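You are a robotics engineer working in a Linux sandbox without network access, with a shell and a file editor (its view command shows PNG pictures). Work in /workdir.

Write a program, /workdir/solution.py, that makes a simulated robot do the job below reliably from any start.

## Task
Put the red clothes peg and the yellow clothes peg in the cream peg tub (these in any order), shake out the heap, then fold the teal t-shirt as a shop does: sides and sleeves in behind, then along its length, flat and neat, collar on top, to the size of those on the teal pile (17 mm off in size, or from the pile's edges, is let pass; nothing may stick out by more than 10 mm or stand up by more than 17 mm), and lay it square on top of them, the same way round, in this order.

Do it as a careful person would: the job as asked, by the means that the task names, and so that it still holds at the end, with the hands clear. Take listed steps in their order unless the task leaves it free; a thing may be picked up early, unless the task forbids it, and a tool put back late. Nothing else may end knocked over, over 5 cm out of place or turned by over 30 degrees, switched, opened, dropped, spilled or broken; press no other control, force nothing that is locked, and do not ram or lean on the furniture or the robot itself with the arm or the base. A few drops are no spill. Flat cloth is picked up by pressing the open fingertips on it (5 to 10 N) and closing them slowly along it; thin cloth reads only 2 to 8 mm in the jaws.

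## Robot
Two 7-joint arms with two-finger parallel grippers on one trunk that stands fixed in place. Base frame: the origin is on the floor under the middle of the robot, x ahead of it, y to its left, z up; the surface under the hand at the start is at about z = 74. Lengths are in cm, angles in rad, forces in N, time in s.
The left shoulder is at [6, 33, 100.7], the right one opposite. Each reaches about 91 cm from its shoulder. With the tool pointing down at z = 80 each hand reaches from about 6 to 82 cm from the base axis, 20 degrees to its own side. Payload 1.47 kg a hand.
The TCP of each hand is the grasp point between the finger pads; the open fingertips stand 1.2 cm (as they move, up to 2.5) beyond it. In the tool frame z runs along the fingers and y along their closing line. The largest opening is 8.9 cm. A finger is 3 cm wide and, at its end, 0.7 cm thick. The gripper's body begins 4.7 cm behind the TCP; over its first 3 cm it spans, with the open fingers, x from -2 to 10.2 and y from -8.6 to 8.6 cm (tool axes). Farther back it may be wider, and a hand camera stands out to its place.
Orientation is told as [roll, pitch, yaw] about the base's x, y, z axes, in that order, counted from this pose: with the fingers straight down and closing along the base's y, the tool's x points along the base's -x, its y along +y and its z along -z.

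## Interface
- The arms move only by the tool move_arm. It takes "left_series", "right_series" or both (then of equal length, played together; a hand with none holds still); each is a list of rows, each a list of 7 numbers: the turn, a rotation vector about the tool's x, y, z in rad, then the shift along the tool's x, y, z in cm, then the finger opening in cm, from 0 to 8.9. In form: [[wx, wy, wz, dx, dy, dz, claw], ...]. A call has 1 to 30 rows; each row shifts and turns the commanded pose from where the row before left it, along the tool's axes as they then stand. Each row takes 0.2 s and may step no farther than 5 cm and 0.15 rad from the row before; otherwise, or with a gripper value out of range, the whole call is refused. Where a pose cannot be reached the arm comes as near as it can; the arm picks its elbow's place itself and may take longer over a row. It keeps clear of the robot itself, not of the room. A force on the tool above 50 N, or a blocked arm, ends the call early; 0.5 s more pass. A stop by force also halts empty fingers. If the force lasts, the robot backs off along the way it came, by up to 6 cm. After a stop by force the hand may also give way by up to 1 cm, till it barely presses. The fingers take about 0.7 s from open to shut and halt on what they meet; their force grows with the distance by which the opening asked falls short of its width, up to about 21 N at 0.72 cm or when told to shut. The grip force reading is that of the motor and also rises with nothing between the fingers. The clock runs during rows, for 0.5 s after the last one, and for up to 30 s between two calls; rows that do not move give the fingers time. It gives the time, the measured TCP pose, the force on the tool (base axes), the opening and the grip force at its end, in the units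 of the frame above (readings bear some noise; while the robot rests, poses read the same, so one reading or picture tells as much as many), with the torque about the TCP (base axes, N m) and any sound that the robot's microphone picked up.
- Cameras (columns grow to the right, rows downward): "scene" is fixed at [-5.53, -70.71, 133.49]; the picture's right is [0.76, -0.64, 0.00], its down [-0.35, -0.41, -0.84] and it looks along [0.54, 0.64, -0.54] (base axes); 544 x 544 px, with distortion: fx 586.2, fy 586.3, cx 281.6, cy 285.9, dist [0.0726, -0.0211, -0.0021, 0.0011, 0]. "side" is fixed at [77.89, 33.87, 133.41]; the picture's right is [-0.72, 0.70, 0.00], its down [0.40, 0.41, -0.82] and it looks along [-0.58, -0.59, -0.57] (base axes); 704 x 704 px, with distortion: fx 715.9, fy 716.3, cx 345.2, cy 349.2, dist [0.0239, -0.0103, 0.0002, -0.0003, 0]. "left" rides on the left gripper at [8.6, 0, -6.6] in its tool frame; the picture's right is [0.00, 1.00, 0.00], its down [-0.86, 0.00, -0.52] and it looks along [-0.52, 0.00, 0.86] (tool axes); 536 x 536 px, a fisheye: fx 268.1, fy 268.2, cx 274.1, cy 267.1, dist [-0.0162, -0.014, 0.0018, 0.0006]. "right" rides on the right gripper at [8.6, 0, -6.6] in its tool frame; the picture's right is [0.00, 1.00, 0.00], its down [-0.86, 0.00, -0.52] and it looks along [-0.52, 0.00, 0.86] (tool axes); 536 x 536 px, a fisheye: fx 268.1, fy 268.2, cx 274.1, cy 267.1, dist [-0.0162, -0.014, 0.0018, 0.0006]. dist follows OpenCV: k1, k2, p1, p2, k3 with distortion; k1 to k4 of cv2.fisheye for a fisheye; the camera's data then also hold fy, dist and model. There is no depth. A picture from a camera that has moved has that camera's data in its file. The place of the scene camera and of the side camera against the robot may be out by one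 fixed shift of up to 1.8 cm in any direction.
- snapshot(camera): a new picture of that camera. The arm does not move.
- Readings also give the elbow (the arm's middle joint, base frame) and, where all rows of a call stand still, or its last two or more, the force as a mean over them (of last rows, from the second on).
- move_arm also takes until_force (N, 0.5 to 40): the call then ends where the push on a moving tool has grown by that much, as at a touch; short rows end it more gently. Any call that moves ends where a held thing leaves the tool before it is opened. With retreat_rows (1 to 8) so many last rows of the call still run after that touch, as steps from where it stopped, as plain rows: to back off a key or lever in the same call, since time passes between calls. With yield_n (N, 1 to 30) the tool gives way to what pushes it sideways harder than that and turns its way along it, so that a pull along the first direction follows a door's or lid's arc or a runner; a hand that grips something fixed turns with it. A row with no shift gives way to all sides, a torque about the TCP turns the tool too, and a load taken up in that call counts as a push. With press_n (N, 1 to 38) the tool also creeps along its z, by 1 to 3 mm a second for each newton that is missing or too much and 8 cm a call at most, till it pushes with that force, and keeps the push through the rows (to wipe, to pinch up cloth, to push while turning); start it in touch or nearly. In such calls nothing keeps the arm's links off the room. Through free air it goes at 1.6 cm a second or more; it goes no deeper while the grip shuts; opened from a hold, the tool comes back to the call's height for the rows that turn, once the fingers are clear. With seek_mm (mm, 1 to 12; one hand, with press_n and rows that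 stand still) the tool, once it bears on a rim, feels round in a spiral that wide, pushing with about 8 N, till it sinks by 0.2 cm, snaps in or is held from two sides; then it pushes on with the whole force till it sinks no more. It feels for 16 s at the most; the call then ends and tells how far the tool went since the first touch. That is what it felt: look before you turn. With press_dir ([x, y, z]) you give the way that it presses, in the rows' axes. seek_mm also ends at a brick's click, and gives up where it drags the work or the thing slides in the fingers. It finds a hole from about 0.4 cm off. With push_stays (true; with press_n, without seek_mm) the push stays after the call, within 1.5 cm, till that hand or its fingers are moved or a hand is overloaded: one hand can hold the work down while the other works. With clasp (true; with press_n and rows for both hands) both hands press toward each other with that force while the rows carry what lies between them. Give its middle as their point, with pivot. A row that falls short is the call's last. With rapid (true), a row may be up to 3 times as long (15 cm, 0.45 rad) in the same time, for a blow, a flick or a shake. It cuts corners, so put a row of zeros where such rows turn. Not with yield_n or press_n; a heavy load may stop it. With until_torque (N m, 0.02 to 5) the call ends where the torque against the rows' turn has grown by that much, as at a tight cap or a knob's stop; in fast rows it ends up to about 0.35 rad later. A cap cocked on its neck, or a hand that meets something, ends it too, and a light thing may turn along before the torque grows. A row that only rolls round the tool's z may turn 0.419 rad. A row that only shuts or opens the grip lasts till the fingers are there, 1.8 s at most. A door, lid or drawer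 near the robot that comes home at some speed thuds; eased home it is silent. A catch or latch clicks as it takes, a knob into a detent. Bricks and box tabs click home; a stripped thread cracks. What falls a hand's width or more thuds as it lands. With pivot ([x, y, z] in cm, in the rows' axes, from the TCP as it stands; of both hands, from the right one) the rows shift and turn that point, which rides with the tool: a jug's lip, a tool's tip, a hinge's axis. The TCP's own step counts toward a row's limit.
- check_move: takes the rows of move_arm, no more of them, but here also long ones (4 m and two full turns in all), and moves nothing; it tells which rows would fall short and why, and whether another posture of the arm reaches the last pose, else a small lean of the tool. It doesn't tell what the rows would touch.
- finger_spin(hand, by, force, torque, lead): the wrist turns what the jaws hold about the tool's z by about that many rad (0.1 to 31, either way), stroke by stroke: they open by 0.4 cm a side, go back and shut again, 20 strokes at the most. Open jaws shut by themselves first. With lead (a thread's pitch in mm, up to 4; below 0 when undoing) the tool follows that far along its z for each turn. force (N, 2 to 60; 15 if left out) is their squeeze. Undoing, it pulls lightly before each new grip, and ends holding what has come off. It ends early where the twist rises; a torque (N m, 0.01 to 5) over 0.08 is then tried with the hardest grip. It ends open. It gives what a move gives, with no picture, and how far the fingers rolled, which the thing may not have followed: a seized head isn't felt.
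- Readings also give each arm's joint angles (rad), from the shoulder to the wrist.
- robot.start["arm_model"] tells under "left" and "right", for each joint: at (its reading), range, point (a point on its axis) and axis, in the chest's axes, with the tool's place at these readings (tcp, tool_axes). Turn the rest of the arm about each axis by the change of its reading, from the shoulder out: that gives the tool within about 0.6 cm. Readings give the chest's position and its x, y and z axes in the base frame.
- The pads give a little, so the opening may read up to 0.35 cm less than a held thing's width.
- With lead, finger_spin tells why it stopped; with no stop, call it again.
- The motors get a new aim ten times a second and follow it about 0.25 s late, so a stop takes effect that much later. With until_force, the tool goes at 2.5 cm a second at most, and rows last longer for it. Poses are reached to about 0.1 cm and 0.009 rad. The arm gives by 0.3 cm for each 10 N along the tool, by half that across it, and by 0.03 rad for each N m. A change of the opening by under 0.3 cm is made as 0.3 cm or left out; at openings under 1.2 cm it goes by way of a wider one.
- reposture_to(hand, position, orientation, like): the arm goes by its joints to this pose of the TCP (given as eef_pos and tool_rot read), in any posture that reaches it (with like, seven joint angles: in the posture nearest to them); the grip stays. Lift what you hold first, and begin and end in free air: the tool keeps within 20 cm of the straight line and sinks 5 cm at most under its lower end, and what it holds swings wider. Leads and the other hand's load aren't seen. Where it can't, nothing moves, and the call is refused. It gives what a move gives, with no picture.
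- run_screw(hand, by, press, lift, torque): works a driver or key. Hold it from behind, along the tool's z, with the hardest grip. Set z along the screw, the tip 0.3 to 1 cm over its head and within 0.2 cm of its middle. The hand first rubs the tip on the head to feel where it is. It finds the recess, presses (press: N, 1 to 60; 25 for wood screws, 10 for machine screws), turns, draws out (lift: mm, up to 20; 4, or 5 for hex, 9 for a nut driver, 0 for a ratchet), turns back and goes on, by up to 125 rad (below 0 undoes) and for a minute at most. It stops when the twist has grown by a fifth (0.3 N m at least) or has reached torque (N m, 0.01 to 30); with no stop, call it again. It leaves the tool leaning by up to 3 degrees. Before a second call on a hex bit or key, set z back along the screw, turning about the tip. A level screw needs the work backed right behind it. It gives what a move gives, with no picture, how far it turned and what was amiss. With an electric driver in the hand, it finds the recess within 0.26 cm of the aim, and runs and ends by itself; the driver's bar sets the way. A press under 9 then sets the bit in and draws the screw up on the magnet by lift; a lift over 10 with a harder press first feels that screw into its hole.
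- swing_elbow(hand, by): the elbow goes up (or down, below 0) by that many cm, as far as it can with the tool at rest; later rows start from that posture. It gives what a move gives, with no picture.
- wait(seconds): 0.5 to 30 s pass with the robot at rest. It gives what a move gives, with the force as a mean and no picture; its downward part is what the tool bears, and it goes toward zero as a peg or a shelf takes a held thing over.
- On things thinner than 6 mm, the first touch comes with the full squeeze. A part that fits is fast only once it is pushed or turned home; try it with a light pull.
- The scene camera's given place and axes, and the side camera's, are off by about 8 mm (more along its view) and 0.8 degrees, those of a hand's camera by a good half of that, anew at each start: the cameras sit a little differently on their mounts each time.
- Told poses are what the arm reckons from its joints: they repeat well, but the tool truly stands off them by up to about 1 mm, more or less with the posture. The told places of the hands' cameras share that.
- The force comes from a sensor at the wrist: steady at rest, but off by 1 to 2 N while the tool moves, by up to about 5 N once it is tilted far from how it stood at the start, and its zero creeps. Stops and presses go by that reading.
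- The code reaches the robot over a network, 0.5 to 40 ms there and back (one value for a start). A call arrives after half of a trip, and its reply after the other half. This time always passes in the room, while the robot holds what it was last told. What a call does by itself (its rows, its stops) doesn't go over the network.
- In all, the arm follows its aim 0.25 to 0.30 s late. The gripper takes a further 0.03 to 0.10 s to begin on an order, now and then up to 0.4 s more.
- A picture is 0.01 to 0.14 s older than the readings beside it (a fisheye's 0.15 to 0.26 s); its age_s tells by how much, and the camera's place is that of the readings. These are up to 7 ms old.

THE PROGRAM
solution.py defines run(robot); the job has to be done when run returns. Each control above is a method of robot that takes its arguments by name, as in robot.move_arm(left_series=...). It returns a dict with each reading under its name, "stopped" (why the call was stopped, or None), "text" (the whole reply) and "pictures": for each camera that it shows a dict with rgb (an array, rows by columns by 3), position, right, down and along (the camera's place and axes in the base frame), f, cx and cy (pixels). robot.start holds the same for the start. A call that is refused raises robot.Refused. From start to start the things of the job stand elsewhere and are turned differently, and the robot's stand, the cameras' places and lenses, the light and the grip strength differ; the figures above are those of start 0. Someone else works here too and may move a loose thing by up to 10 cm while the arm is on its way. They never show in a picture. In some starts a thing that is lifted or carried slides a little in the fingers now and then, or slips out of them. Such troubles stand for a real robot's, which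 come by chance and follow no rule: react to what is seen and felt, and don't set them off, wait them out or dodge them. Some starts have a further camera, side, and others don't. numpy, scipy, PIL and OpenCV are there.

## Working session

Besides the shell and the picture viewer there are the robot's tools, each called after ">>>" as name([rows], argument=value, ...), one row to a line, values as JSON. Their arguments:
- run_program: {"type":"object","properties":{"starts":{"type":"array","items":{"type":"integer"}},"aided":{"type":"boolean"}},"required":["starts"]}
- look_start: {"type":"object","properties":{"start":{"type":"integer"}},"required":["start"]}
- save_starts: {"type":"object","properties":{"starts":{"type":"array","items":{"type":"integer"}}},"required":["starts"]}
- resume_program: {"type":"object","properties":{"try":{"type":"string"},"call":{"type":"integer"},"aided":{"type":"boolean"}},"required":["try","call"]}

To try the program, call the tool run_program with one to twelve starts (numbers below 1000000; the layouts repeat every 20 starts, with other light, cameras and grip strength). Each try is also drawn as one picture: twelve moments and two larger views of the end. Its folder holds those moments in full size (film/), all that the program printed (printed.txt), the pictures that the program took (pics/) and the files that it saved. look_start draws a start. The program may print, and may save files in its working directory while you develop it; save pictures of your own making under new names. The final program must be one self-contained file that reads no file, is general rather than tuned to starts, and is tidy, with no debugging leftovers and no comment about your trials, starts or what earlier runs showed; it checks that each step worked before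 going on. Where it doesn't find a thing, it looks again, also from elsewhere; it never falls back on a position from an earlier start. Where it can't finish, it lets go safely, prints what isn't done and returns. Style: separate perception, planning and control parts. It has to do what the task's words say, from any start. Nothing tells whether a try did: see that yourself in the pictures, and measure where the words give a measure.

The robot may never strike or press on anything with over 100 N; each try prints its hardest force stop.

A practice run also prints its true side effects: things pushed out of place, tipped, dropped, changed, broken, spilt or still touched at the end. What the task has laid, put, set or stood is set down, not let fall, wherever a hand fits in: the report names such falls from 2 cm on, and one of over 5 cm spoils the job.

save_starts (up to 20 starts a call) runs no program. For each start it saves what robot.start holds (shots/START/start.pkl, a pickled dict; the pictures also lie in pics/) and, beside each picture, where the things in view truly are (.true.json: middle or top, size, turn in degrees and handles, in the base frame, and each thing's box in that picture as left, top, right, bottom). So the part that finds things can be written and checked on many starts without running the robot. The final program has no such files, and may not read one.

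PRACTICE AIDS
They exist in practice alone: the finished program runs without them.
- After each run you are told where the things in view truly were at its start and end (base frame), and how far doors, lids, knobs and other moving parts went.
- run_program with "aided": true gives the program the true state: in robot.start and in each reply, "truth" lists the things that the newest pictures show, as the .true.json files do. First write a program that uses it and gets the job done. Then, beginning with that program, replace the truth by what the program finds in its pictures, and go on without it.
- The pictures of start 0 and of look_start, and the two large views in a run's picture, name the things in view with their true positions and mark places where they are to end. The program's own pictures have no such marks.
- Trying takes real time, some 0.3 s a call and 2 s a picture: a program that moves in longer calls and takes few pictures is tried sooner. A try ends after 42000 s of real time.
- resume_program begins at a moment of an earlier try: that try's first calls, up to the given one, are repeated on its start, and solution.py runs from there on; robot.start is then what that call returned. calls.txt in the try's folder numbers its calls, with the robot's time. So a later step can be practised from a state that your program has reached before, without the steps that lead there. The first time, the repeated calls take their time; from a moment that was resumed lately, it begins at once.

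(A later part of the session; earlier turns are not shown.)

```bash
cd /workdir; cat dev/b5.py; cat dev/wrap.py; cat mk.sh
```

```text
_spy(globals(), 'squared_up', lambda r, *a: r)
_spy(globals(), 'overhang', lambda r, *a: r)
_tp = Job.trace_pile
def trace_pile(self, pile, top):
    o = _tp(self, pile, top); n = self.arms.robot.n
    pickle.dump(dict(outline=o, pile=(tuple(pile.place), pile.length, pile.width)), open(f'p{n:03d}.pk', 'wb'))
    return o
Job.trace_pile = trace_pile
_cp = Job.carry_packet
def carry_packet(self, *a):
    _cp(self, *a); self.look_at_board()
Job.carry_packet = carry_packet
STEEP = ((-17, PILE_TOP + 21, 0.95, 1.35, 1.5), (-17, PILE_TOP + 16, 0.95, 1.3, 1.5), (-9.6, PILE_TOP + 11, 0.9, 0.85, 1.2),
         (-2.8, PILE_TOP + 4.6, 0.75, 0.3, 0.6), (0, PILE_TOP + 1.6, 0.6, 0, 0.3))
def hoc_fold(seen, shirt):
    hem_middle, chest_middle = seen.extent(shirt, 1, 3, 10).mean(), seen.extent(shirt, 1, 24, 36).mean()
    places = {hand: hem_middle - SIDE[hand] * 6.4 for hand in HANDS}
    hems = {hand: seen.extent(shirt, 0, across - 1, across + 1)[0] for hand, across in places.items()}
    crease = (collar_reach(seen, shirt) - HEM_SHORT + np.mean(list(hems.values()))) / 2
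    folds = {}
    for hand, across in places.items():
        along = hems[hand] + 2.0
        pinch = Pinch(shirt.world([along, across]), shirt.along, -SIDE[hand] * shirt.across)
        folds[hand] = Fold(pinch, shirt.world([2 * crease - along, across - hem_middle + chest_middle]), 2.4, 0.28)
    return folds
def use_a():
    global length_fold, packet_frame, LIFTING, STACKING
    length_fold = hoc_fold; _pf = packet_frame
    packet_frame = lambda seen, shirt: _pf(seen, Place(shirt.world([30, 0]), shirt.angle + PI))
    LIFTING = ((1, TABLE + 6, 0.6, PI - .15, 0.1), (4, TABLE + 12, 0.8, PI - .6, 0.8), (8, TABLE + 17.5, 0.95, PI - 1.2, 1.6), (8, TABLE + 25, 0.95, 1.5, 1.8))
    STACKING = tuple((*s[:4], s[4] + .3) for s in STEEP); _fold = Job.fold
    def fold(self, seen, shirt):
        seen = _fold(self, seen, shirt); packet, length = packet_frame(seen, shirt)
        pinch = Pinch(packet.world([2.8 - length / 2, 0]), packet.along, -packet.across, 5.0, TABLE + 0.4)
        self.arms.pinch({LEFT: pinch_pose(LEFT, pinch, pinch.camera)}, {LEFT: pinch})
        self.arms.carry({LEFT: self.arms.aim[LEFT].moved(-11 * packet.along, 0.8)}, GENTLE)
        self.arms.stroke(-packet.along, {LEFT: 2.4}, 3.5)
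        return self.look_at_shirt()
    Job.fold = fold
ORDER = dict(zip([112, 111, 117, 104, 110, 109, 113, 100, 101, 108, 105, 102], 'B0 B1 B2 B3 B0 B1 B2 B3 A0 A1 A0 A1'.split()))
def variant(n):
    global GRIP_DEPTH, STACKING, LIFTING, SHOULDER_DEPTH
    kind, k = ORDER[n][0], int(ORDER[n][1]); log('VAR', ORDER[n])
    GRIP_DEPTH = (2.7, 3.4)[k % 2]; SHOULDER_DEPTH = (3.0, 3.8, 3.8, 3.0)[k]
    if k >= 2:
        STACKING = STEEP; LIFTING = ((-1, TABLE + 6, 0.6, 0.25, 0.1), (-5, TABLE + 12, 0.8, 0.7, 0.8), (-10, TABLE + 17.5, 0.95, 1.2, 1.4), (-11, TABLE + 25, 0.95, 1.35, 1.5))
    if kind == 'A': use_a()
pat_poses = lambda pile: []
MOST_OVERHANG = 9
FOLD_TRIES = 1
BUDGET = 9000


# ======================= development wrapper =======================
import os, sys, time, pickle, traceback
_LOG = open('log.txt', 'w'); _T0 = time.time()
np.set_printoptions(precision=2, suppress=True, linewidth=250)
def log(*a): print(*a, file=_LOG, flush=True)
def start_no(): return int(os.getcwd().split('start')[-1].split('_')[0])
def where():
    names = []; f = sys._getframe(1)
    while f:
        if type(f.f_locals.get('self')).__name__ == 'Job' and not f.f_code.co_name.startswith('<'): names.append(f.f_code.co_name)
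        f = f.f_back
    return [n for n in names[::-1] if n not in ('fold_and_stack', 'rise_to', 'views_of_board', 'search')] or ['-']
class Timeout(BaseException): pass
BUDGET = 9000
class Proxy:
    close_ups = True
    def __init__(s, r): s.r = r; s.start = r.start; s.Refused = r.Refused; s.n = 0; s.job = None; s.cam = 'side' if 'side' in r.start['pictures'] else 'scene'; s.truth = None
    def move_arm(s, **k):
        if time.time() - _T0 > BUDGET: raise Timeout()
        t0 = time.time(); r = s.r.move_arm(**k); s.n += 1; w = where(); s.last = r
        hs = [h for h in HANDS if h + '_series' in k]
        extra = ' | '.join(l for l in r['text'].split('\n') if not l.startswith(('time', 'left_', 'right_', 'chest')) and 'joints allow' not in l and not l.startswith('stopped'))
        log(f"#{s.n} t={r['time']} rt={time.time()-t0:.0f} n={len(k[hs[0]+'_series'])} {'/'.join(w[-2:])}", *[f"{h[0].upper()}{np.round(r[h+'_eef_pos'],1).tolist()} F{r[h+'_ft_force']} g{r[h+'_finger_gap']} " + (f"j{np.round(r[h+'_joint angles'],1).tolist()}".replace(' ', '') if 'carry_packet' in w else f"e{np.round(r[h+'_elbow']).astype(int).tolist()}") for h in hs],
            *[f'{a}={b}' for a, b in k.items() if 'series' not in a and a != 'rapid'], (r['stopped'] or '')[:90], extra[:250])
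        if w[-1] == 'carry_packet' and s.close_ups and (s.job.arms.holding() or 'press_n' in k):
            s.outside(w[-1])
            for h in HANDS: cv2.imwrite(f'h{s.n:03d}_{h}.jpg', s.r.snapshot(camera=h)['pictures'][h]['rgb'][..., ::-1]); s.n += 1
        elif s.job and s.job.arms.holding() and any(r[h + '_finger_gap'] > .08 for h in hs) and 'peg' not in ''.join(w) and 'press_n' not in k: s.outside(w[-1])
        return r
    def reposture_to(s, **k):
        t0 = time.time()
        try: r = s.r.reposture_to(**k)
        except s.Refused as e: log('   reposture refused', e); raise
        s.n += 1; h = k['hand']; log(f"#{s.n} t={r['time']} rt={time.time()-t0:.0f} reposture {h}", s.job.arms.reading[h + '_joint angles'], '->', r[h + '_joint angles'], r[h + '_elbow'], np.subtract(r[h + '_eef_pos'], k['position']))
        return r
    def outside(s, tag):
        for cam in ([c for c in ('scene', 'side') if c in s.start['pictures']] if tag == 'carry_packet' else [s.cam]):
            p = s.r.snapshot(camera=cam)['pictures'][cam]; s.n += 1; im = p['rgb'][..., ::-1]
            if tag == 'carry_packet':
                c = np.mean([s.job.arms.aim[h][:3] if False else s.last[h + '_eef_pos'] for h in HANDS], 0); c[2] = max(c[2] - 11, 80)
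                q = (c - p['position']) @ np.array([p['right'], p['down'], p['along']]).T; k = 400 / 36 * q[2] / p['f']
                u, v = q[0] / q[2] * p['f'] + p['cx'], q[1] / q[2] * p['f'] + p['cy']
                im = cv2.warpAffine(np.ascontiguousarray(im), np.array([[k, 0, 200 - k * u], [0, k, 200 - k * v]]), (400, 400), flags=cv2.INTER_CUBIC)
                cv2.imwrite(f'o{s.n:03d}_{cam}_{tag}.jpg', im)
            else: cv2.imwrite(f'o{s.n:03d}_{tag}.jpg', im)
    def snapshot(s, camera):
        r = s.r.snapshot(camera=camera); s.n += 1; w = where(); s.truth = r.get('truth')
        pickle.dump(dict(r['pictures'][camera], truth=r.get('truth'), mount=s.job.cameras.mounts[camera], gap=s.job.arms.gap(camera), board=s.job.board and tuple(s.job.board), where=w), open(f'v{s.n:03d}_{camera}.pkl', 'wb'))
        t = [t for t in r.get('truth') or [] if t['name'] == 'teal t-shirt']
        log(f'#{s.n} snap {camera}', '/'.join(w[-2:]), {k: t[0][k] for k in ('own_corners', 'neck', 'lies_open', 'top_z') if k in t[0]} if t and camera == RIGHT and 'peg' not in ''.join(w) and 'survey' not in w else '')
        if camera == RIGHT and ('look_at_shirt' in w or 'stack' in w): s.outside('look')
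        return r
def _spy(owner, name, show):
    f = getattr(owner, name) if isinstance(owner, type) else owner[name]
    def g(*a, **k):
        r = f(*a, **k); log('   >', name, show(r, *a)); return r
    if isinstance(owner, type): setattr(owner, name, g)
    else: owner[name] = g
_spy(Silhouette, 'lying', lambda r, s: r and ('UP' if r.face_up else 'dn', 'FLAT' if r.flat else 'hem', round(distance(*r.hem), 1), r.place.origin, round(wrapped(r.place.angle - PI), 3)))
_spy(globals(), 'hands_would_cross', lambda r, *a: ('TURN' if r else 'HEM', [p.at for p in a[0].values()]))
_spy(globals(), 'side_fold', lambda r, s, sh, side: (side, [s.extent(sh, 1, *band) for band in ((2, 8), (10, 20), (24, 30), (32, 38))]))
_spy(globals(), 'length_fold', lambda r, s, sh: (0, [s.extent(sh, 1, *band) for band in ((2, 8), (10, 20), (24, 30), (32, 38))]))
_spy(globals(), 'end_pinches', lambda r, *a: (a[2], [p.at for p in r.values()]))
_spy(globals(), 'find_pile', lambda r, *a: r)
_spy(globals(), 'find_board', lambda r, *a: r)
_spy(globals(), 'packet_frame', lambda r, s, sh: (r, 'len', s.extent(r[0], 0, 4.5, 6), s.extent(r[0], 0, -6, -4.5), 'w', s.extent(r[0], 1, -7, -3), s.extent(r[0], 1, 4, 7)))
_mi = Mishap.__init__
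def _mishap(s, *a): log('   !! Mishap', a, where()); _mi(s, *a)
Mishap.__init__ = _mishap
_ji = Job.__init__
def _job(s, robot): _ji(s, robot); robot.job = s
Job.__init__ = _job
_run = run
def variant(n): pass
def main(p): _run(p)
def run(robot):
    variant(start_no())
    try: main(Proxy(robot))
    except Timeout: log('TIMEOUT'); print('dev timeout')
    except Exception: log(traceback.format_exc()); print('CRASH')
    log('END', round(time.time() - _T0))
#!/bin/bash
# ./mk.sh            -> clean program;  ./mk.sh dev/x.py -> with dev wrapper and extras
if [ $# -eq 0 ]; then cat src/p*.py > solution.py; else cat src/p*.py dev/wrap.py "$@" > solution.py; fi
python -c "import ast;ast.parse(open('solution.py').read())"; wc -l solution.py
```

```bash
cd /workdir; cat src/p0_head.py src/p3_shirt.py src/p4_paths.py
```

```text
"""Pegs into their tub; the t-shirt shaken out, folded and laid on the pile.

Lengths are in cm and angles in rad, in the robot's base frame. The file has
four parts: perception, planning, control, and the job that ties them together.
"""
import itertools
from collections import namedtuple
from contextlib import suppress

import cv2
import numpy as np
from scipy.ndimage import maximum_filter1d
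from scipy.optimize import least_squares, minimize
from scipy.spatial.transform import Rotation

PI = np.pi
LEFT, RIGHT = "left", "right"
HANDS = (LEFT, RIGHT)
SIDE = {LEFT: 1.0, RIGHT: -1.0}
AHEAD = np.array([1.0, 0.0])

TABLE = 74.0
BOARD_TOP = TABLE + 0.8
BOARD_HALF = np.array([13.0, 17.0])
BOARD_CORNERS = BOARD_HALF * [(1, -1), (1, 1), (-1, 1), (-1, -1)]
BASIN_HEIGHT = 7.0
TUB_SIDE, TUB_HEIGHT, TUB_FLOOR = 9.5, 4.0, 0.4
PEG_LENGTH, PEG_HEIGHT = 7.2, 1.6
PILE_TOP = BOARD_TOP + 4.2
STACK_TOP = PILE_TOP + 2.5


class Unfinished(Exception):
    """A step of the job that could not be done."""


class Mishap(Exception):
    """Something went wrong that another attempt may put right."""


def unit(vector):
    vector = np.asarray(vector, float)
    return vector / (np.linalg.norm(vector) + 1e-12)


def heading(vector):
    return float(np.arctan2(vector[1], vector[0]))


def towards(angle):
    return np.array([np.cos(angle), np.sin(angle)])


def left_of(vector):
    return np.array([-vector[1], vector[0]])


def wrapped(angle, period=2 * PI):
    return (angle + period / 2) % period - period / 2


def distance(a, b):
    return float(np.linalg.norm(np.subtract(a, b)))


class Place(namedtuple("Place", "origin angle")):
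    """A frame on the table: its first axis points along `angle`."""

    @property
    def along(self):
        return towards(self.angle)

    @property
    def across(self):
        return left_of(self.along)

    def world(self, points):
        return self.origin + np.asarray(points, float) @ np.array([self.along, self.across])

    def local(self, points):
        return (np.asarray(points, float) - self.origin) @ np.array([self.along, self.across]).T



# ---------------------------------------------------------------------------
# Perception: the shirt
# ---------------------------------------------------------------------------

# The flat shirt's outline in its own frame, which starts at the hem's middle and points to the collar.
HALF_WIDTH, SHIRT_LENGTH = 15.9, 43.5
PRINT_AT = (27.0, 0.0)
OUTLINE_PLAY = 1.5
TOP = Edge([(40.3, -12.5), (43.5, -5.3), (42.3, -2.7), (42, 0), (42.3, 2.7), (43.5, 5.3), (40.3, 12.5)],
           [(21, HALF_WIDTH), (11, HALF_WIDTH)], [(11, -HALF_WIDTH), (21, -HALF_WIDTH)], margin=OUTLINE_PLAY)
Lying = namedtuple("Lying", "place hem flat face_up")


def frame_of_hem(ends):
    return Place(ends.mean(0), heading(ends[1] - ends[0]) + PI / 2)


class Silhouette:
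    """The loose shirt's outline on the table, as far as several pictures agree on it."""

    def __init__(self, pictures, board):
        views = [TopView(picture, TABLE + 0.4, (12, 84), (-42, 42)) for picture in pictures]
        self.view = view = views[0]
        yellow = [each.coloured("yellow") for each in views]
        cloth = [each.coloured("teal") | each.coloured("yellow", 0.1) for each in views]
        agreed = np.any(cloth, 0) & np.all([mask | ~each.seen for mask, each in zip(cloth, views)], 0)
        on_board = board.local(view.points)
        off_board = (np.abs(on_board) > BOARD_HALF + 0.5).any(-1) & (on_board[..., 1] > 0)
        patches = view.patches(view.grown(view.grown(agreed & off_board, 0.45), -0.45), 40)
        if not patches:
            raise Mishap("the shirt is not in view")
        mask = ~view.patches(~patches[0], 0)[0]
        self.outline = view.outline(mask)
        self.points = view.points[mask]
        self.printed = view.points[mask & np.any(yellow, 0)]
        self.field = np.clip(view.depth(mask) / OUTLINE_PLAY, -1, 1)

    def corners(self, arm=26):
        """Indices of the outline's sharp outward turns, judged over `arm` points to each side."""
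        ahead = np.roll(self.outline, -arm, 0) - self.outline
        directions = np.arctan2(ahead[:, 1], ahead[:, 0])
        turns = wrapped(directions - np.roll(directions, arm))
        return np.flatnonzero((turns > 0.7) & (turns == maximum_filter1d(turns, arm, mode="wrap")))

    def hem(self, arm=50):
        """The hem's ends: square corners a shirt's width apart on a straight edge. None if there are none."""
        found = []
        for i, j in itertools.permutations(self.corners(), 2):
            ends, last = self.outline[[i, j]], (j - i) % len(self.outline)
            local = Place(ends[0], heading(ends[1] - ends[0])).local(np.roll(self.outline, -i, 0))
            length, bow = local[last, 0], np.abs(local[:last, 1]).max()
            if 26 < length < 34.5 and bow < 3.2 and self.print_fits(frame_of_hem(ends)):
                slants = [abs(heading(side) - PI / 2) for side in (local[-arm], local[(last + arm) % len(local)] - local[last])]
                if max(slants) < 0.7:
                    found.append((abs(length - 2 * HALF_WIDTH) / 4 + bow / 2 + sum(slants), ends))
        return min(found, key=lambda item: item[0])[1] if found else None

    def print_area(self, chosen=slice(None)):
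        return len(self.printed[chosen]) * self.view.cell ** 2

    def print_fits(self, shirt):
        return self.print_area() < 10 or distance(shirt.local(self.printed.mean(0)), PRINT_AT) < 11

    def lying(self):
        """How the shirt lies; None while its hem is not free."""
        hem = self.hem()
        if hem is None:
            return None
        by_hem = frame_of_hem(hem)
        by_top = TOP.settle(self.view, self.field, by_hem)
        if TOP.match(self.view, self.field, by_top) > 0.78 and distance(by_hem.origin, by_top.origin) < 2.5:
            place = Place(by_hem.origin, heading(by_top.world([SHIRT_LENGTH, 0]) - by_hem.origin))
            return Lying(place, hem, True, self.print_area() > 10)
        return Lying(by_hem, hem, False, self.fish_faces_left(by_hem))

    def fish_faces_left(self, shirt):
        """True of a shirt on its back, also with its top turned over: the printed fish's body is left of the axis."""
        across = shirt.local(self.printed)[:, 1]
        if self.print_area() > 20:
            across -= (across.min() + across.max()) / 2
        return self.print_area(np.abs(across - 2.6) < 1.5) > self.print_area(np.abs(across + 2.6) < 1.5)

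    def extent(self, frame, axis, low, high):
        """Least and greatest reach along one axis of a frame, typical of the band from `low` to `high` on the other."""
        local = frame.local(self.points)
        bands = [local[np.abs(local[:, 1 - axis] - at) < 0.3, axis] for at in np.linspace(low, high, 7)]
        reaches = [(band.min(), band.max()) for band in bands if len(band)]
        if len(reaches) < 4:
            raise Mishap("the shirt does not lie where it should")
        return np.median(reaches, axis=0)

    def outward(self, tip):
        """The way in which a corner of the outline points."""
        near = self.points[np.linalg.norm(self.points - tip, axis=1) < 4.5]
        return unit(tip - near.mean(0))


# ---------------------------------------------------------------------------
# Planning: poses and paths
# ---------------------------------------------------------------------------

ROW_TIME = 0.2
FINGER_LENGTH, FINGER_THICKNESS, WRIST_TO_TIPS = 2.45, 0.7, 27.1
WIDE, WIDE_SHORTER = 8.9, 1.25
CAMERA_ON_TOOL = np.array([8.6, 0.0, -6.6])
POINTING_DOWN = np.diag([-1.0, 1.0, -1.0])
SHOULDER = {LEFT: np.array([6.0, 33.0, 100.7]), RIGHT: np.array([6.0, -33.0, 100.7])}
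UPRIGHT = np.zeros(2)


class Pose(namedtuple("Pose", "x y z yaw lean_x lean_y opening")):
    """A hand: the place of its fingertips, its turn about the vertical, the way and angle that its fingers lean."""

    @staticmethod
    def of(at, z, yaw, lean=UPRIGHT, opening=0.0):
        return Pose(*at, z, yaw, *lean, opening)

    @staticmethod
    def of_tool(tcp, axes, near_yaw, opening):
        lean = unit(axes[:2, 2]) * np.arccos(np.clip(-axes[2, 2], -1, 1))
        turn = Rotation.from_rotvec([-lean[1], lean[0], 0]).as_matrix() @ axes @ POINTING_DOWN
        tips = tcp + FINGER_LENGTH * axes[:, 2]
        return Pose.of(tips[:2], tips[2], near_yaw + wrapped(heading(turn[:, 0]) - near_yaw), lean, opening)

    @staticmethod
    def of_camera(camera, yaw, lean=UPRIGHT):
        axes = Pose.of((0, 0), 0, yaw, lean).axes
        return Pose.of_tool(camera - axes @ CAMERA_ON_TOOL, axes, yaw, WIDE)

    @property
    def at(self):
        return np.array([self.x, self.y])

    @property
    def lean(self):
        return np.array([self.lean_x, self.lean_y])

    @property
    def axes(self):
        turn = Rotation.from_rotvec([self.lean_y, -self.lean_x, 0]) * Rotation.from_rotvec([0, 0, self.yaw])
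        return turn.as_matrix() @ POINTING_DOWN

    @property
    def tcp(self):
        return np.array(self[:3]) - FINGER_LENGTH * self.axes[:, 2]

    def but(self, at=None, lean=None, **changes):
        if at is not None:
            changes.update(x=at[0], y=at[1])
        if lean is not None:
            changes.update(lean_x=lean[0], lean_y=lean[1])
        return self._replace(**changes)

    def moved(self, by=(0, 0), up=0.0):
        return self.but(at=self.at + by, z=self.z + up)

    def by_finger(self, side):
        """The pose that has its finger on that side where this one has the middle between the fingers."""
        closing = self.axes[:, 1]
        shift = -closing * np.sign(closing[:2] @ side) * self.opening / 2
        return self.moved(shift[:2], shift[2])


def azimuth(hand, at):
    return heading(np.subtract(at[:2], SHOULDER[hand][:2]))


def yaw_for(hand, at, camera):
    """The yaw within the wrist's range that puts the hand's camera on the given side."""
    return azimuth(hand, at) + (heading(camera) + PI - azimuth(hand, at)) % (2 * PI)


def yaw_margin(hand, at, yaw):
    return PI - 0.1 - abs(yaw - azimuth(hand, at) - PI)


def in_reach(hand, pose):
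    """Whether the wrist is neither too far from the shoulder nor too near."""
    fingers = pose.axes[:, 2]
    wrist = np.array(pose[:3]) - WRIST_TO_TIPS * fingers - SHOULDER[hand]
    stretch = np.hypot(wrist @ fingers, np.linalg.norm(np.cross(wrist, fingers)) - 7.6)
    return stretch <= 63.5 and np.linalg.norm(wrist) >= 22.5


def within_reach(hand, pose):
    """The pose, leaning just enough more to be in reach."""
    away = towards(azimuth(hand, pose.at))
    leaning = (pose.but(lean=pose.lean + extra * away) for extra in sorted(0.05 * np.arange(-14, 21), key=abs))
    return next((each for each in leaning if in_reach(hand, each)), pose)


def eased(routes, speed):
    """Evenly timed poses along the hands' routes, in step with each other, with a soft start and stop."""
    routes = {hand: np.array(route) for hand, route in routes.items()}
    legs = np.array([np.diff(route, axis=0) for route in routes.values()])
    shifts = np.linalg.norm(legs[..., :3], axis=-1) / (speed * ROW_TIME)
    turns = (np.abs(legs[..., 3]) + np.linalg.norm(legs[..., 4:6], axis=-1)) / min(0.012 * speed, 0.21)
    marks = np.r_[0, np.cumsum(np.maximum(shifts, turns).max(0) + 1e-6)]
    times = np.linspace(0, 1, max(3, int(np.ceil(marks[-1]))) + 1)[1:]
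    done = marks[-1] * (times - 0.85 * np.sin(2 * PI * times) / (2 * PI))
    return {hand: [Pose(*row) for row in np.transpose([np.interp(done, marks, column) for column in route.T])]
            for hand, route in routes.items()}


def straight(start, end, rows):
    return [Pose(*row) for row in np.linspace(start, end, rows + 1)[1:]]


def in_short_steps(paths, most_shift, most_turn):
    """The hands' paths with poses put in wherever a step is too long for one row."""
    steps = np.array([np.diff(path, axis=0) for path in paths.values()])
    turns = np.abs(steps[..., 3]) + np.linalg.norm(steps[..., 4:6], axis=-1)
    shifts = np.linalg.norm(steps[..., :3], axis=-1) + FINGER_LENGTH * turns
    parts = np.maximum(shifts / most_shift, turns / most_turn).max(0).astype(int) + 1
    return {hand: [pose for a, b, rows in zip(path, path[1:], parts) for pose in straight(a, b, rows)]
            for hand, path in paths.items()}


def rows_along(poses):
    """The rows of move_arm that lead from the first pose through the others."""
    return [[*map(float, Rotation.from_matrix(a.axes.T @ b.axes).as_rotvec()), *map(float, a.axes.T @ (b.tcp - a.tcp)),
             float(np.clip(b.opening, 0, WIDE))] for a, b in zip(poses, poses[1:])]


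def pinch_lean(pinch, opening):
    """The lean that keeps the outer finger on the table while the inner one rests on thick cloth."""
    return pinch.sweep * np.arcsin(pinch.thickness / (max(opening, 1.4) + FINGER_THICKNESS))


def closing_path(start, pinch):
    """Shuts the fingers slowly; with a sweep, the hand follows so that the inner finger stays put."""
    inner, creep = start.by_finger(-pinch.sweep), 0.01 * towards(start.yaw)
    path = []
    for row, opening in enumerate([start.opening] * 2 + list(np.linspace(start.opening, 1.4, 4)[1:]) + [0.0] * 2):
        lean = start.lean + pinch_lean(pinch, opening) - pinch_lean(pinch, start.opening)
        pose = inner.but(lean=lean, opening=max(opening, 0.4)).by_finger(pinch.sweep)
        path.append(pose.moved(creep * row).but(opening=opening))
    return path


def fold_path(hand, start, fold, rows):
    """An arch from the hand's place to its mirror image beyond the crease, the wrist going ahead of the fingers."""
    way, off = unit(fold.landing - fold.pinch.at), start.at - fold.pinch.at
    radius = distance(fold.landing, fold.pinch.at) / 2 - off @ way
    arch = [start.but(at=start.at + way * radius * (1 - np.cos(PI * t)),
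                      lean=start.lean - (start.lean + way * fold.lean) * min(3 * t, 1),
                      z=start.z + (TABLE + fold.height - start.z) * t + 0.9 * radius * np.sin(PI * t))
            for t in np.r_[np.linspace(0, 1, rows + 1)[1:-1], 0.985, 1]]
    return [within_reach(hand, pose) for pose in arch]


def stroke_path(hand, start, way, height, length, opening=2.5):
    """Lets go of an edge and draws the rear finger over it, which smooths out the crimp of the pinch."""
    rise = opening * np.sin(np.linalg.norm(start.lean))
    z = TABLE + height
    steps = [(0, start.z + rise, 1), (0.02, start.z + rise, 1), (0.3 * length, z + 0.8 * rise, 0.8),
             (0.65 * length, z + 0.6 * rise, 0.6), (length, z + 0.4 * rise, 0.4), (length + 1, z + 4, 0.2), (length + 1, z + 8, 0)]
    path = [start.but(z=start.z + rise / 2, opening=opening / 2 + 0.1)]
    path += [start.but(at=start.at + way * s, z=level, lean=start.lean * share, opening=opening) for s, level, share in steps]
    return [within_reach(hand, pose).by_finger(-way) for pose in path]
```

```bash
cd /workdir; cat src/p5_plans.py src/p6_control.py
```

```text
# ---------------------------------------------------------------------------
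# Planning: where to pinch the shirt, and how to hold it
# ---------------------------------------------------------------------------

# The fingers meet `at`; the outer one comes in along `sweep` (zero: both close in); the camera is best on side `camera`.
Pinch = namedtuple("Pinch", "at sweep camera opening floor thickness way_in", defaults=(3.2, TABLE, 0.0, 7.0))
Fold = namedtuple("Fold", "pinch landing height lean")

HEM_AT = 68.0
CREASE, HEM_CREASE = 9.35, 9.05
SLEEVE_HEIGHTS = (1.5, 2.3)
HEM_SHORT = 1.8
SHOULDER_GRIP, SHOULDER_DEPTH = 7.0, 3.3
GRIP_FROM_COLLAR, GRIP_DEPTH = 5.3, 3.0
PILE_IN_REACH = np.array([43.0, -37.0])


def pinch_pose(hand, pinch, camera):
    z = pinch.floor + max(pinch.thickness - 0.15, 0.55)
    inner = Pose.of(pinch.at, z, yaw_for(hand, pinch.at, camera), pinch_lean(pinch, pinch.opening), pinch.opening)
    return inner.by_finger(pinch.sweep)


class Workspace:
    """The free table between the board and the washing tub; the shirt is laid along the first axis of `lane`."""

    def __init__(self, board, basin):
        self.board = board
        self.basin = cv2.convexHull(basin.astype(np.float32)) if len(basin) else None
        rightmost = board.world(BOARD_CORNERS)[:, 1].max() + 25.5
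        for slant in np.arange(0, -0.3, -0.01):
            self.lane = Place(np.array([25.0, max(-2.0 + 12 * slant, rightmost)]) - 25.0 * towards(slant), slant)
            corner, side = (self.from_basin(self.lane.world([along, HALF_WIDTH])) for along in (HEM_AT - 2.2, 48))
            if corner > 6.3 and side > 2.0:
                break

    def from_basin(self, point):
        return np.inf if self.basin is None else -cv2.pointPolygonTest(self.basin, tuple(map(float, point)), True)

    def can_pinch(self, point):
        off_board = (np.abs(self.board.local(point)) - BOARD_HALF).max() > 2.5
        return 24.5 < point[0] < 72 and point[1] < 38 and off_board and self.from_basin(point) > 3.0

    def pinch_poses(self, pinches, turns=dict.fromkeys(HANDS, 0.0)):
        """The open hands just above the cloth, their cameras clear and their wrists free to go on by `turns`."""
        sides = (1, -1) if distance(pinches[LEFT].at, pinches[RIGHT].at) > 18 else (1,)

        def merit(hand, at, camera):
            yaw = yaw_for(hand, at, camera)
            later = yaw_margin(hand, self.lane.world([30, 0]), yaw + turns[hand])
            clear = min(self.from_basin(at + camera * out) for out in (4, 7, 10)) > 1.0
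            return min(yaw_margin(hand, at, yaw), later, 0.15), clear

        poses = {}
        for hand, pinch in pinches.items():
            camera = max((side * pinch.camera for side in sides), key=lambda camera: merit(hand, pinch.at, camera))
            poses[hand] = pinch_pose(hand, pinch, camera)
        return poses

    def plan_hold(self, pinches, lane):
        """Pinch poses for a two-handed hold that is to stand across a lane, and that hold."""
        line = pinches[LEFT].at - pinches[RIGHT].at
        turns = {hand: wrapped(heading(SIDE[hand] * line) - heading(pinch.camera)) - line_turn(pinches) + lane.angle
                 for hand, pinch in pinches.items()}
        starts = self.pinch_poses(pinches, turns)
        return starts, Hold(lane, float(np.linalg.norm(line)), {hand: starts[hand].yaw + turns[hand] for hand in HANDS})


def line_turn(points):
    """How far the line from the right hand's point to the left hand's is turned from lying straight across."""
    return wrapped(heading(points[LEFT].at - points[RIGHT].at) - PI / 2)


class Hold(namedtuple("Hold", "lane span yaws")):
    """Two hands on the cloth, side by side across a lane: how far apart they are, and their yaws."""

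    def pose(self, hand, along, z):
        return Pose.of(self.lane.world([along, SIDE[hand] * self.span / 2]), z, self.yaws[hand])

    def route(self, *points):
        return {hand: [within_reach(hand, self.pose(hand, *point)) for point in points] for hand in HANDS}

    def lift_route(self, starts, along, z):
        """From the pinches up to a point of the lane, turning about the middle between the hands."""
        middle = (np.mean([pose.at for pose in starts.values()], 0) + self.lane.world([along, 0])) / 2
        back = (line_turn(starts) - self.lane.angle) / 2
        halfway = Hold(Place(middle, self.lane.angle + back), self.span, {hand: yaw + back for hand, yaw in self.yaws.items()})
        return {hand: [starts[hand].moved(up=5), halfway.pose(hand, 0, (TABLE + z) / 2), self.pose(hand, along, z)]
                for hand in HANDS}


def side_by_side(first, second):
    """Two pinches, the one farther left for the left hand."""
    return dict(zip(HANDS, sorted((first, second), key=lambda pinch: -pinch.at[1])))


def end_pinches(seen, workspace, other_pair):
    """Pinches on the two farthest tips of crumpled cloth; with `other_pair`, on its third corner and the tip nearer to that."""
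    outline = np.array([point for point in seen.outline[::3] if workspace.can_pinch(point)])
    if len(outline) < 10:
        raise Unfinished("the shirt lies out of reach")
    apart = np.linalg.norm(outline[:, None] - outline, axis=-1)
    tips = outline[list(np.unravel_index(apart.argmax(), apart.shape))]
    if other_pair:
        corner = outline[np.abs((outline - tips[0]) @ left_of(unit(tips[1] - tips[0]))).argmax()]
        pairs = [pair for pair in ((corner, tips[0]), (corner, tips[1])) if distance(*pair) > 18]
        tips = min(pairs, key=lambda pair: distance(*pair), default=tips)
    return side_by_side(*[Pinch(tip - 1.2 * seen.outward(tip), np.zeros(2), seen.outward(tip)) for tip in tips])


def hem_pinches(hem, face_up):
    """Pinches on the hem's corners, shared out so that the shirt comes down on its face when laid away from the robot."""
    shirt = frame_of_hem(hem)
    pinches = [Pinch(corner + 2.05 * shirt.along - 1.2 * side * shirt.across, shirt.along, side * shirt.across, 3.4)
               for side, corner in zip((1, -1), hem)]
    return dict(zip(HANDS if face_up else HANDS[::-1], pinches))


def changed_over(pinches):
    return {LEFT: pinches[RIGHT], RIGHT: pinches[LEFT]}


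def hands_would_cross(pinches):
    def stretch(shared_out):
        return max(distance(pinch.at, SHOULDER[hand][:2]) for hand, pinch in shared_out.items())

    return abs(line_turn(pinches)) > 1.85 or stretch(pinches) > max(67, stretch(changed_over(pinches)))


def ready_to_fold(lying, lane):
    if lying is None or lying.face_up or not lying.flat or distance(*lying.hem) < 28.5:
        return False
    return distance(lying.place.origin, lane.world([HEM_AT, 0])) < 3.5 and abs(wrapped(lying.place.angle - lane.angle - PI)) < 0.15


def side_fold(seen, shirt, side):
    """Folds for the hem's corner and the sleeve that turn one side in; the side left of the shirt's axis comes second."""
    inward, second = -side * shirt.across, side > 0
    outline = shirt.local(seen.outline)
    sleeve = outline[(outline[:, 0] > 28) & (outline[:, 0] < 37)]
    tip = sleeve[np.argmax(side * sleeve[:, 1])]
    corner_across = seen.extent(shirt, 1, 2, 4)[int(second)] - side * 1.7
    corner = (seen.extent(shirt, 0, corner_across - 0.8, corner_across + 0.8)[0] + 1.7, corner_across)
    far, near = (RIGHT, LEFT) if second else (LEFT, RIGHT)
    grips = {far: (corner, HEM_CREASE, 1.1, 0.2),
             near: (tip - (0, side * 2.2), CREASE, SLEEVE_HEIGHTS[int(second)], 0.6)}
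    folds = {}
    for hand, (point, line, height, lean) in grips.items():
        pinch = Pinch(shirt.world(point), inward, -shirt.along, 3.0)
        folds[hand] = Fold(pinch, pinch.at + inward * (2 * (side * point[1] - line) - 0.6), height, lean)
    return folds


def collar_reach(seen, frame):
    """How far the neck's two points lie along a frame that points to the collar."""
    return np.mean([seen.extent(frame, 0, across - 0.6, across + 0.6)[1] for across in (-5.3, 5.3)])


def length_fold(seen, shirt):
    """Folds for both hands that bring the narrowed shirt's shoulders, flaps and all, over to its hem."""
    hem_middle, chest_middle = seen.extent(shirt, 1, 3, 10).mean(), seen.extent(shirt, 1, 30, 39).mean()
    crease = (collar_reach(seen, shirt) - HEM_SHORT + seen.extent(shirt, 0, hem_middle - 7, hem_middle + 7)[0]) / 2
    folds = {}
    for hand, side in SIDE.items():
        across = chest_middle - side * SHOULDER_GRIP
        along = seen.extent(shirt, 0, across - 1, across + 1)[1] - SHOULDER_DEPTH
        pinch = Pinch(shirt.world([along, across]), -shirt.along, -side * shirt.across, SHOULDER_DEPTH + 1.5, thickness=0.55)
        folds[hand] = Fold(pinch, shirt.world([2 * crease - along, across - chest_middle + hem_middle]), 2.2, 0.28)
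    return folds


def packet_frame(seen, shirt):
    """The folded shirt's frame, from its middle toward its collar, and its length."""
    collar, crease = seen.extent(shirt, 0, -6, 6)
    near, far = (np.array([along, seen.extent(shirt, 1, along - 2, along + 2).mean()]) for along in (crease - 4, collar + 6))
    frame = Place(shirt.world(near), shirt.angle + heading(far - near))
    ends = [seen.extent(frame, 0, -6, 6)[0], collar_reach(seen, frame)]
    return Place(frame.world([np.mean(ends), 0]), wrapped(frame.angle)), np.ptp(ends)


def packet_pinches(seen, packet, along):
    """Pinches on the sides near the collar: with these and the crease, all folds are held while the packet hangs."""
    edges = seen.extent(packet, 1, along - 1.5, along + 1.5)
    return side_by_side(*[Pinch(packet.world([along, edge - side * GRIP_DEPTH]), -side * packet.across, packet.along,
                                GRIP_DEPTH + 1.8, thickness=1.1, way_in=-2.0) for side, edge in zip((-1, 1), edges)])


# Ways of the hands with the packet, from the pinch and to the release: how far along and how high the fingertips are,
# how far the fingers lean inward, how far they are rolled with the hanging packet, and the slack left between them.
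LIFTING = ((-1, TABLE + 6, 0.6, 0.2, 0.1), (-5, TABLE + 12, 0.7, 0.55, 0.5), (-10, TABLE + 17.5, 0.8, 0.8, 0.9), (-11, TABLE + 25, 0.8, 0.85, 1.0))
STACKING = ((-15.8, PILE_TOP + 20, 0.8, 0.85, 1.0), (-15.8, PILE_TOP + 15.5, 0.8, 0.85, 1.0), (-9, PILE_TOP + 10.5, 0.8, 0.7, 0.9),
            (-2.6, PILE_TOP + 4.6, 0.7, 0.3, 0.5), (0, PILE_TOP + 1.6, 0.6, 0, 0.2))


def packet_route(lane, span, steps):
    return {hand: [Pose.of(lane.world([along, side * (span - slack) / 2]), z, lane.angle + PI - side * roll, -side * lean * lane.across)
                   for along, z, lean, roll, slack in steps] for hand, side in SIDE.items()}


def leaving_path(start, outward):
    """Draws the lower finger out from under the packet's edge, on the level, and rises."""
    tilt = np.linalg.norm(start.lean)
    return [start.but(opening=opening).moved(outward * (opening * np.cos(tilt) / 2 + out), opening * np.sin(tilt) / 2 + up)
            for opening, out, up in ((2.5, 0, 0), (5, 0, 0), (5, 0.1, 0.1), (5, 0.5, 2), (5, 1, 6), (5, 1, 10))]


def pat_poses(pile):
    """The right hand's places above the stack for patting it flat where the sleeves lie."""
    spots = ((0.3, 5.6), (3.3, 5.6), (3.3, -5.6), (0.3, -5.6))
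    return [Pose.of(pile.world(spot), STACK_TOP + 1.8, pile.angle + PI / 2, opening=5.4) for spot in spots]


def corner_views(pile):
    """The right hand's poses with its camera above the pile's near right corner and its far left one."""
    corner = np.array([pile.length, pile.width]) / 2
    return [Pose.of_camera(np.r_[pile.place.world(side * corner), PILE_TOP + 29], pile.place.angle + yaw)
            for side, yaw in ((-1, PI / 2), (1, PI))]


def board_shift(board, pile, packet):
    """The shift of the board that brings the pile within reach of both hands; a steeper slant would turn the board."""
    wanted = (PILE_IN_REACH - pile.origin) @ np.array([board.along, board.across]).T
    room = board.local(packet.points)[:, 1].min() - BOARD_HALF[1] - 3.3
    across = max(min(wanted[1], room), 0.0)
    return board.along * np.clip(wanted[0], -0.2 * across, 0.2 * across) + board.across * across


def push_route(board, shift):
    """The right hand's way down beside the board, along with it on two spread fingers, and up again."""
    way = board.across * np.sign(shift @ board.across)
    contact = board.origin - way * (BOARD_HALF[1] + 1.3)
    touching = Pose.of(contact, TABLE + 0.25 - WIDE_SHORTER, yaw_for(RIGHT, contact, -way), opening=WIDE)
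    end = touching.moved(shift)
    return ([touching.moved(-2.2 * way, 16), touching.moved(-2.2 * way)], [touching, end],
            [end.moved(-way), end.moved(-2 * way, 16)])


# ---------------------------------------------------------------------------
# Control
# ---------------------------------------------------------------------------

MOST_ROWS = 30
BRISK, STEADY, GENTLE = 34.0, 19.0, 11.0
PINCH_TRIES = 3


class Arms:
    """Moves the hands, and keeps the poses that they were last told."""

    def __init__(self, robot):
        self.robot, self.reading = robot, robot.start
        self.aim = {}
        for hand in HANDS:
            roll = SIDE[hand] * self.reading[hand + "_joint angles"][6]
            self.aim[hand] = self.measured(hand, azimuth(hand, self.reading[hand + "_eef_pos"]) + PI + roll, self.gap(hand))

    def measured(self, hand, near_yaw, opening):
        axes = Rotation.from_euler("xyz", self.reading[hand + "_tool_rot"]).as_matrix() @ POINTING_DOWN
        return Pose.of_tool(np.array(self.reading[hand + "_eef_pos"], float), axes, near_yaw, opening)

    def gap(self, hand):
        return self.reading[hand + "_finger_gap"]

    def holding(self):
        return [hand for hand in HANDS if self.aim[hand].opening == 0 and self.gap(hand) > 0.08]

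    def play(self, paths, **options):
        """Plays one pose a row; tells whether the hands got to the end."""
        scale = 3 if options.get("rapid") else 1
        paths = in_short_steps({hand: [self.aim[hand], *path] for hand, path in paths.items()}, 4.9 * scale, 0.145 * scale)
        for first in range(0, len(next(iter(paths.values()))), MOST_ROWS):
            parts = {hand: [self.aim[hand], *path[first:first + MOST_ROWS]] for hand, path in paths.items()}
            self.reading = self.robot.move_arm(**{hand + "_series": rows_along(part) for hand, part in parts.items()}, **options)
            if not all([self._note_end(hand, part, "press_n" in options) for hand, part in parts.items()]):
                return False
        return True

    def _note_end(self, hand, path, pressed):
        end = path[-1]
        now = self.measured(hand, end.yaw, end.opening)
        off = np.abs(np.subtract(now, end))
        if self.reading["stopped"] or off[:2 if pressed else 3].max() > 1.2 or off[3:6].max() > 0.08:
            nearest = min(path, key=lambda pose: distance(pose[:3], now[:3]))
            self.aim[hand] = self.measured(hand, nearest.yaw, end.opening)
            return False
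        if pressed:
            end = end.but(z=now.z - 0.3)
        elif distance(path[-2][:3], end[:3]) < 1.6:
            end = end.but(at=now.at, z=now.z)
        self.aim[hand] = end
        return True

    def glide(self, goals, speed=BRISK):
        """Goes smoothly to a pose, or through a list of poses, for each hand named."""
        routes = {hand: [goal] if isinstance(goal, Pose) else goal for hand, goal in goals.items()}
        routes = {hand: [self.aim[hand]] + [within_reach(hand, pose) for pose in route] for hand, route in routes.items()}
        return self.play(eased(routes, speed), rapid=True)

    def reach(self, goals, speed=BRISK):
        if not self.glide(goals, speed):
            raise Mishap("a hand did not get to its place")

    def check_grip(self, hands, arrived=True):
        if not arrived or set(hands) - set(self.holding()):
            raise Mishap("the grip was lost or the way was blocked")

    def carry(self, goals, speed=STEADY):
        self.check_grip(goals, self.glide(goals, speed))

    def settle_elbow(self, hand):
        """Sets the elbow upright again; left to itself it drifts toward the trunk or a joint's end."""
        aim = self.aim[hand]
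        toward = azimuth(hand, aim.at)
        if abs(self.reading[hand + "_joint angles"][2]) > 0.3:
            like = [-SIDE[hand] * toward, 0, 0, 1.7, 0, 1.5, SIDE[hand] * (aim.yaw - toward - PI)]
            with suppress(self.robot.Refused):
                self.reading = self.robot.reposture_to(hand=hand, position=self.reading[hand + "_eef_pos"],
                                                       orientation=self.reading[hand + "_tool_rot"], like=list(map(float, like)))
                self.aim[hand] = self.measured(hand, aim.yaw, aim.opening)

    def lower_to_touch(self, hand, z, force):
        start = self.aim[hand]
        self.play({hand: straight(start, start.but(z=z), int((start.z - z) / 0.35) + 1)}, until_force=force)

    def set_opening(self, hands, opening):
        self.play({hand: [self.aim[hand].but(opening=opening)] for hand in hands})

    def pinch(self, starts, pinches):
        """Presses the open fingertips on the cloth and shuts them along it; a hand that gets nothing tries farther in."""
        routes = {hand: [pose.moved(pinches[hand].way_in * pinches[hand].sweep, 8), pose.moved(up=3), pose] for hand, pose in starts.items()}
        for tries in range(1, PINCH_TRIES + 1):
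            self.reach(routes)
            self.play({hand: closing_path(self.aim[hand], pinches[hand]) for hand in routes}, press_n=6)
            again = {hand: pose.moved(tries * (0.9 * pinches[hand].sweep - 0.5 * pinches[hand].camera))
                     for hand, pose in starts.items() if hand not in self.holding()}
            if not again:
                return
            routes = {hand: [starts[hand].moved(up=3), pose.moved(up=3), pose] for hand, pose in again.items()}
        raise Mishap("the cloth could not be pinched")

    def stroke(self, way, heights, length):
        self.play({hand: stroke_path(hand, self.aim[hand], way, height, length) for hand, height in heights.items()}, rapid=True)

    def let_go(self, hands=HANDS):
        """Opens where the hands are and rises clear."""
        opened = {hand: self.aim[hand].but(opening=max(self.aim[hand].opening, 3.5)) for hand in hands}
        self.play({hand: [pose.moved(up=up) for up in (0.02, 0.04, 1, 4, 8)] for hand, pose in opened.items()})


class Cameras:
    """The hands' cameras, with their mount errors taken out once these are known."""

    def __init__(self, robot, arms):
        self.robot, self.arms = robot, arms
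        self.mounts = {hand: np.zeros(6) for hand in HANDS}

    def picture(self, hand):
        return Picture(self.robot.snapshot(camera=hand)["pictures"][hand], self.mounts[hand], self.arms.gap(hand))

    def calibrate(self, hand, shots):
        self.mounts[hand] = calibrate_mount(shots)
```

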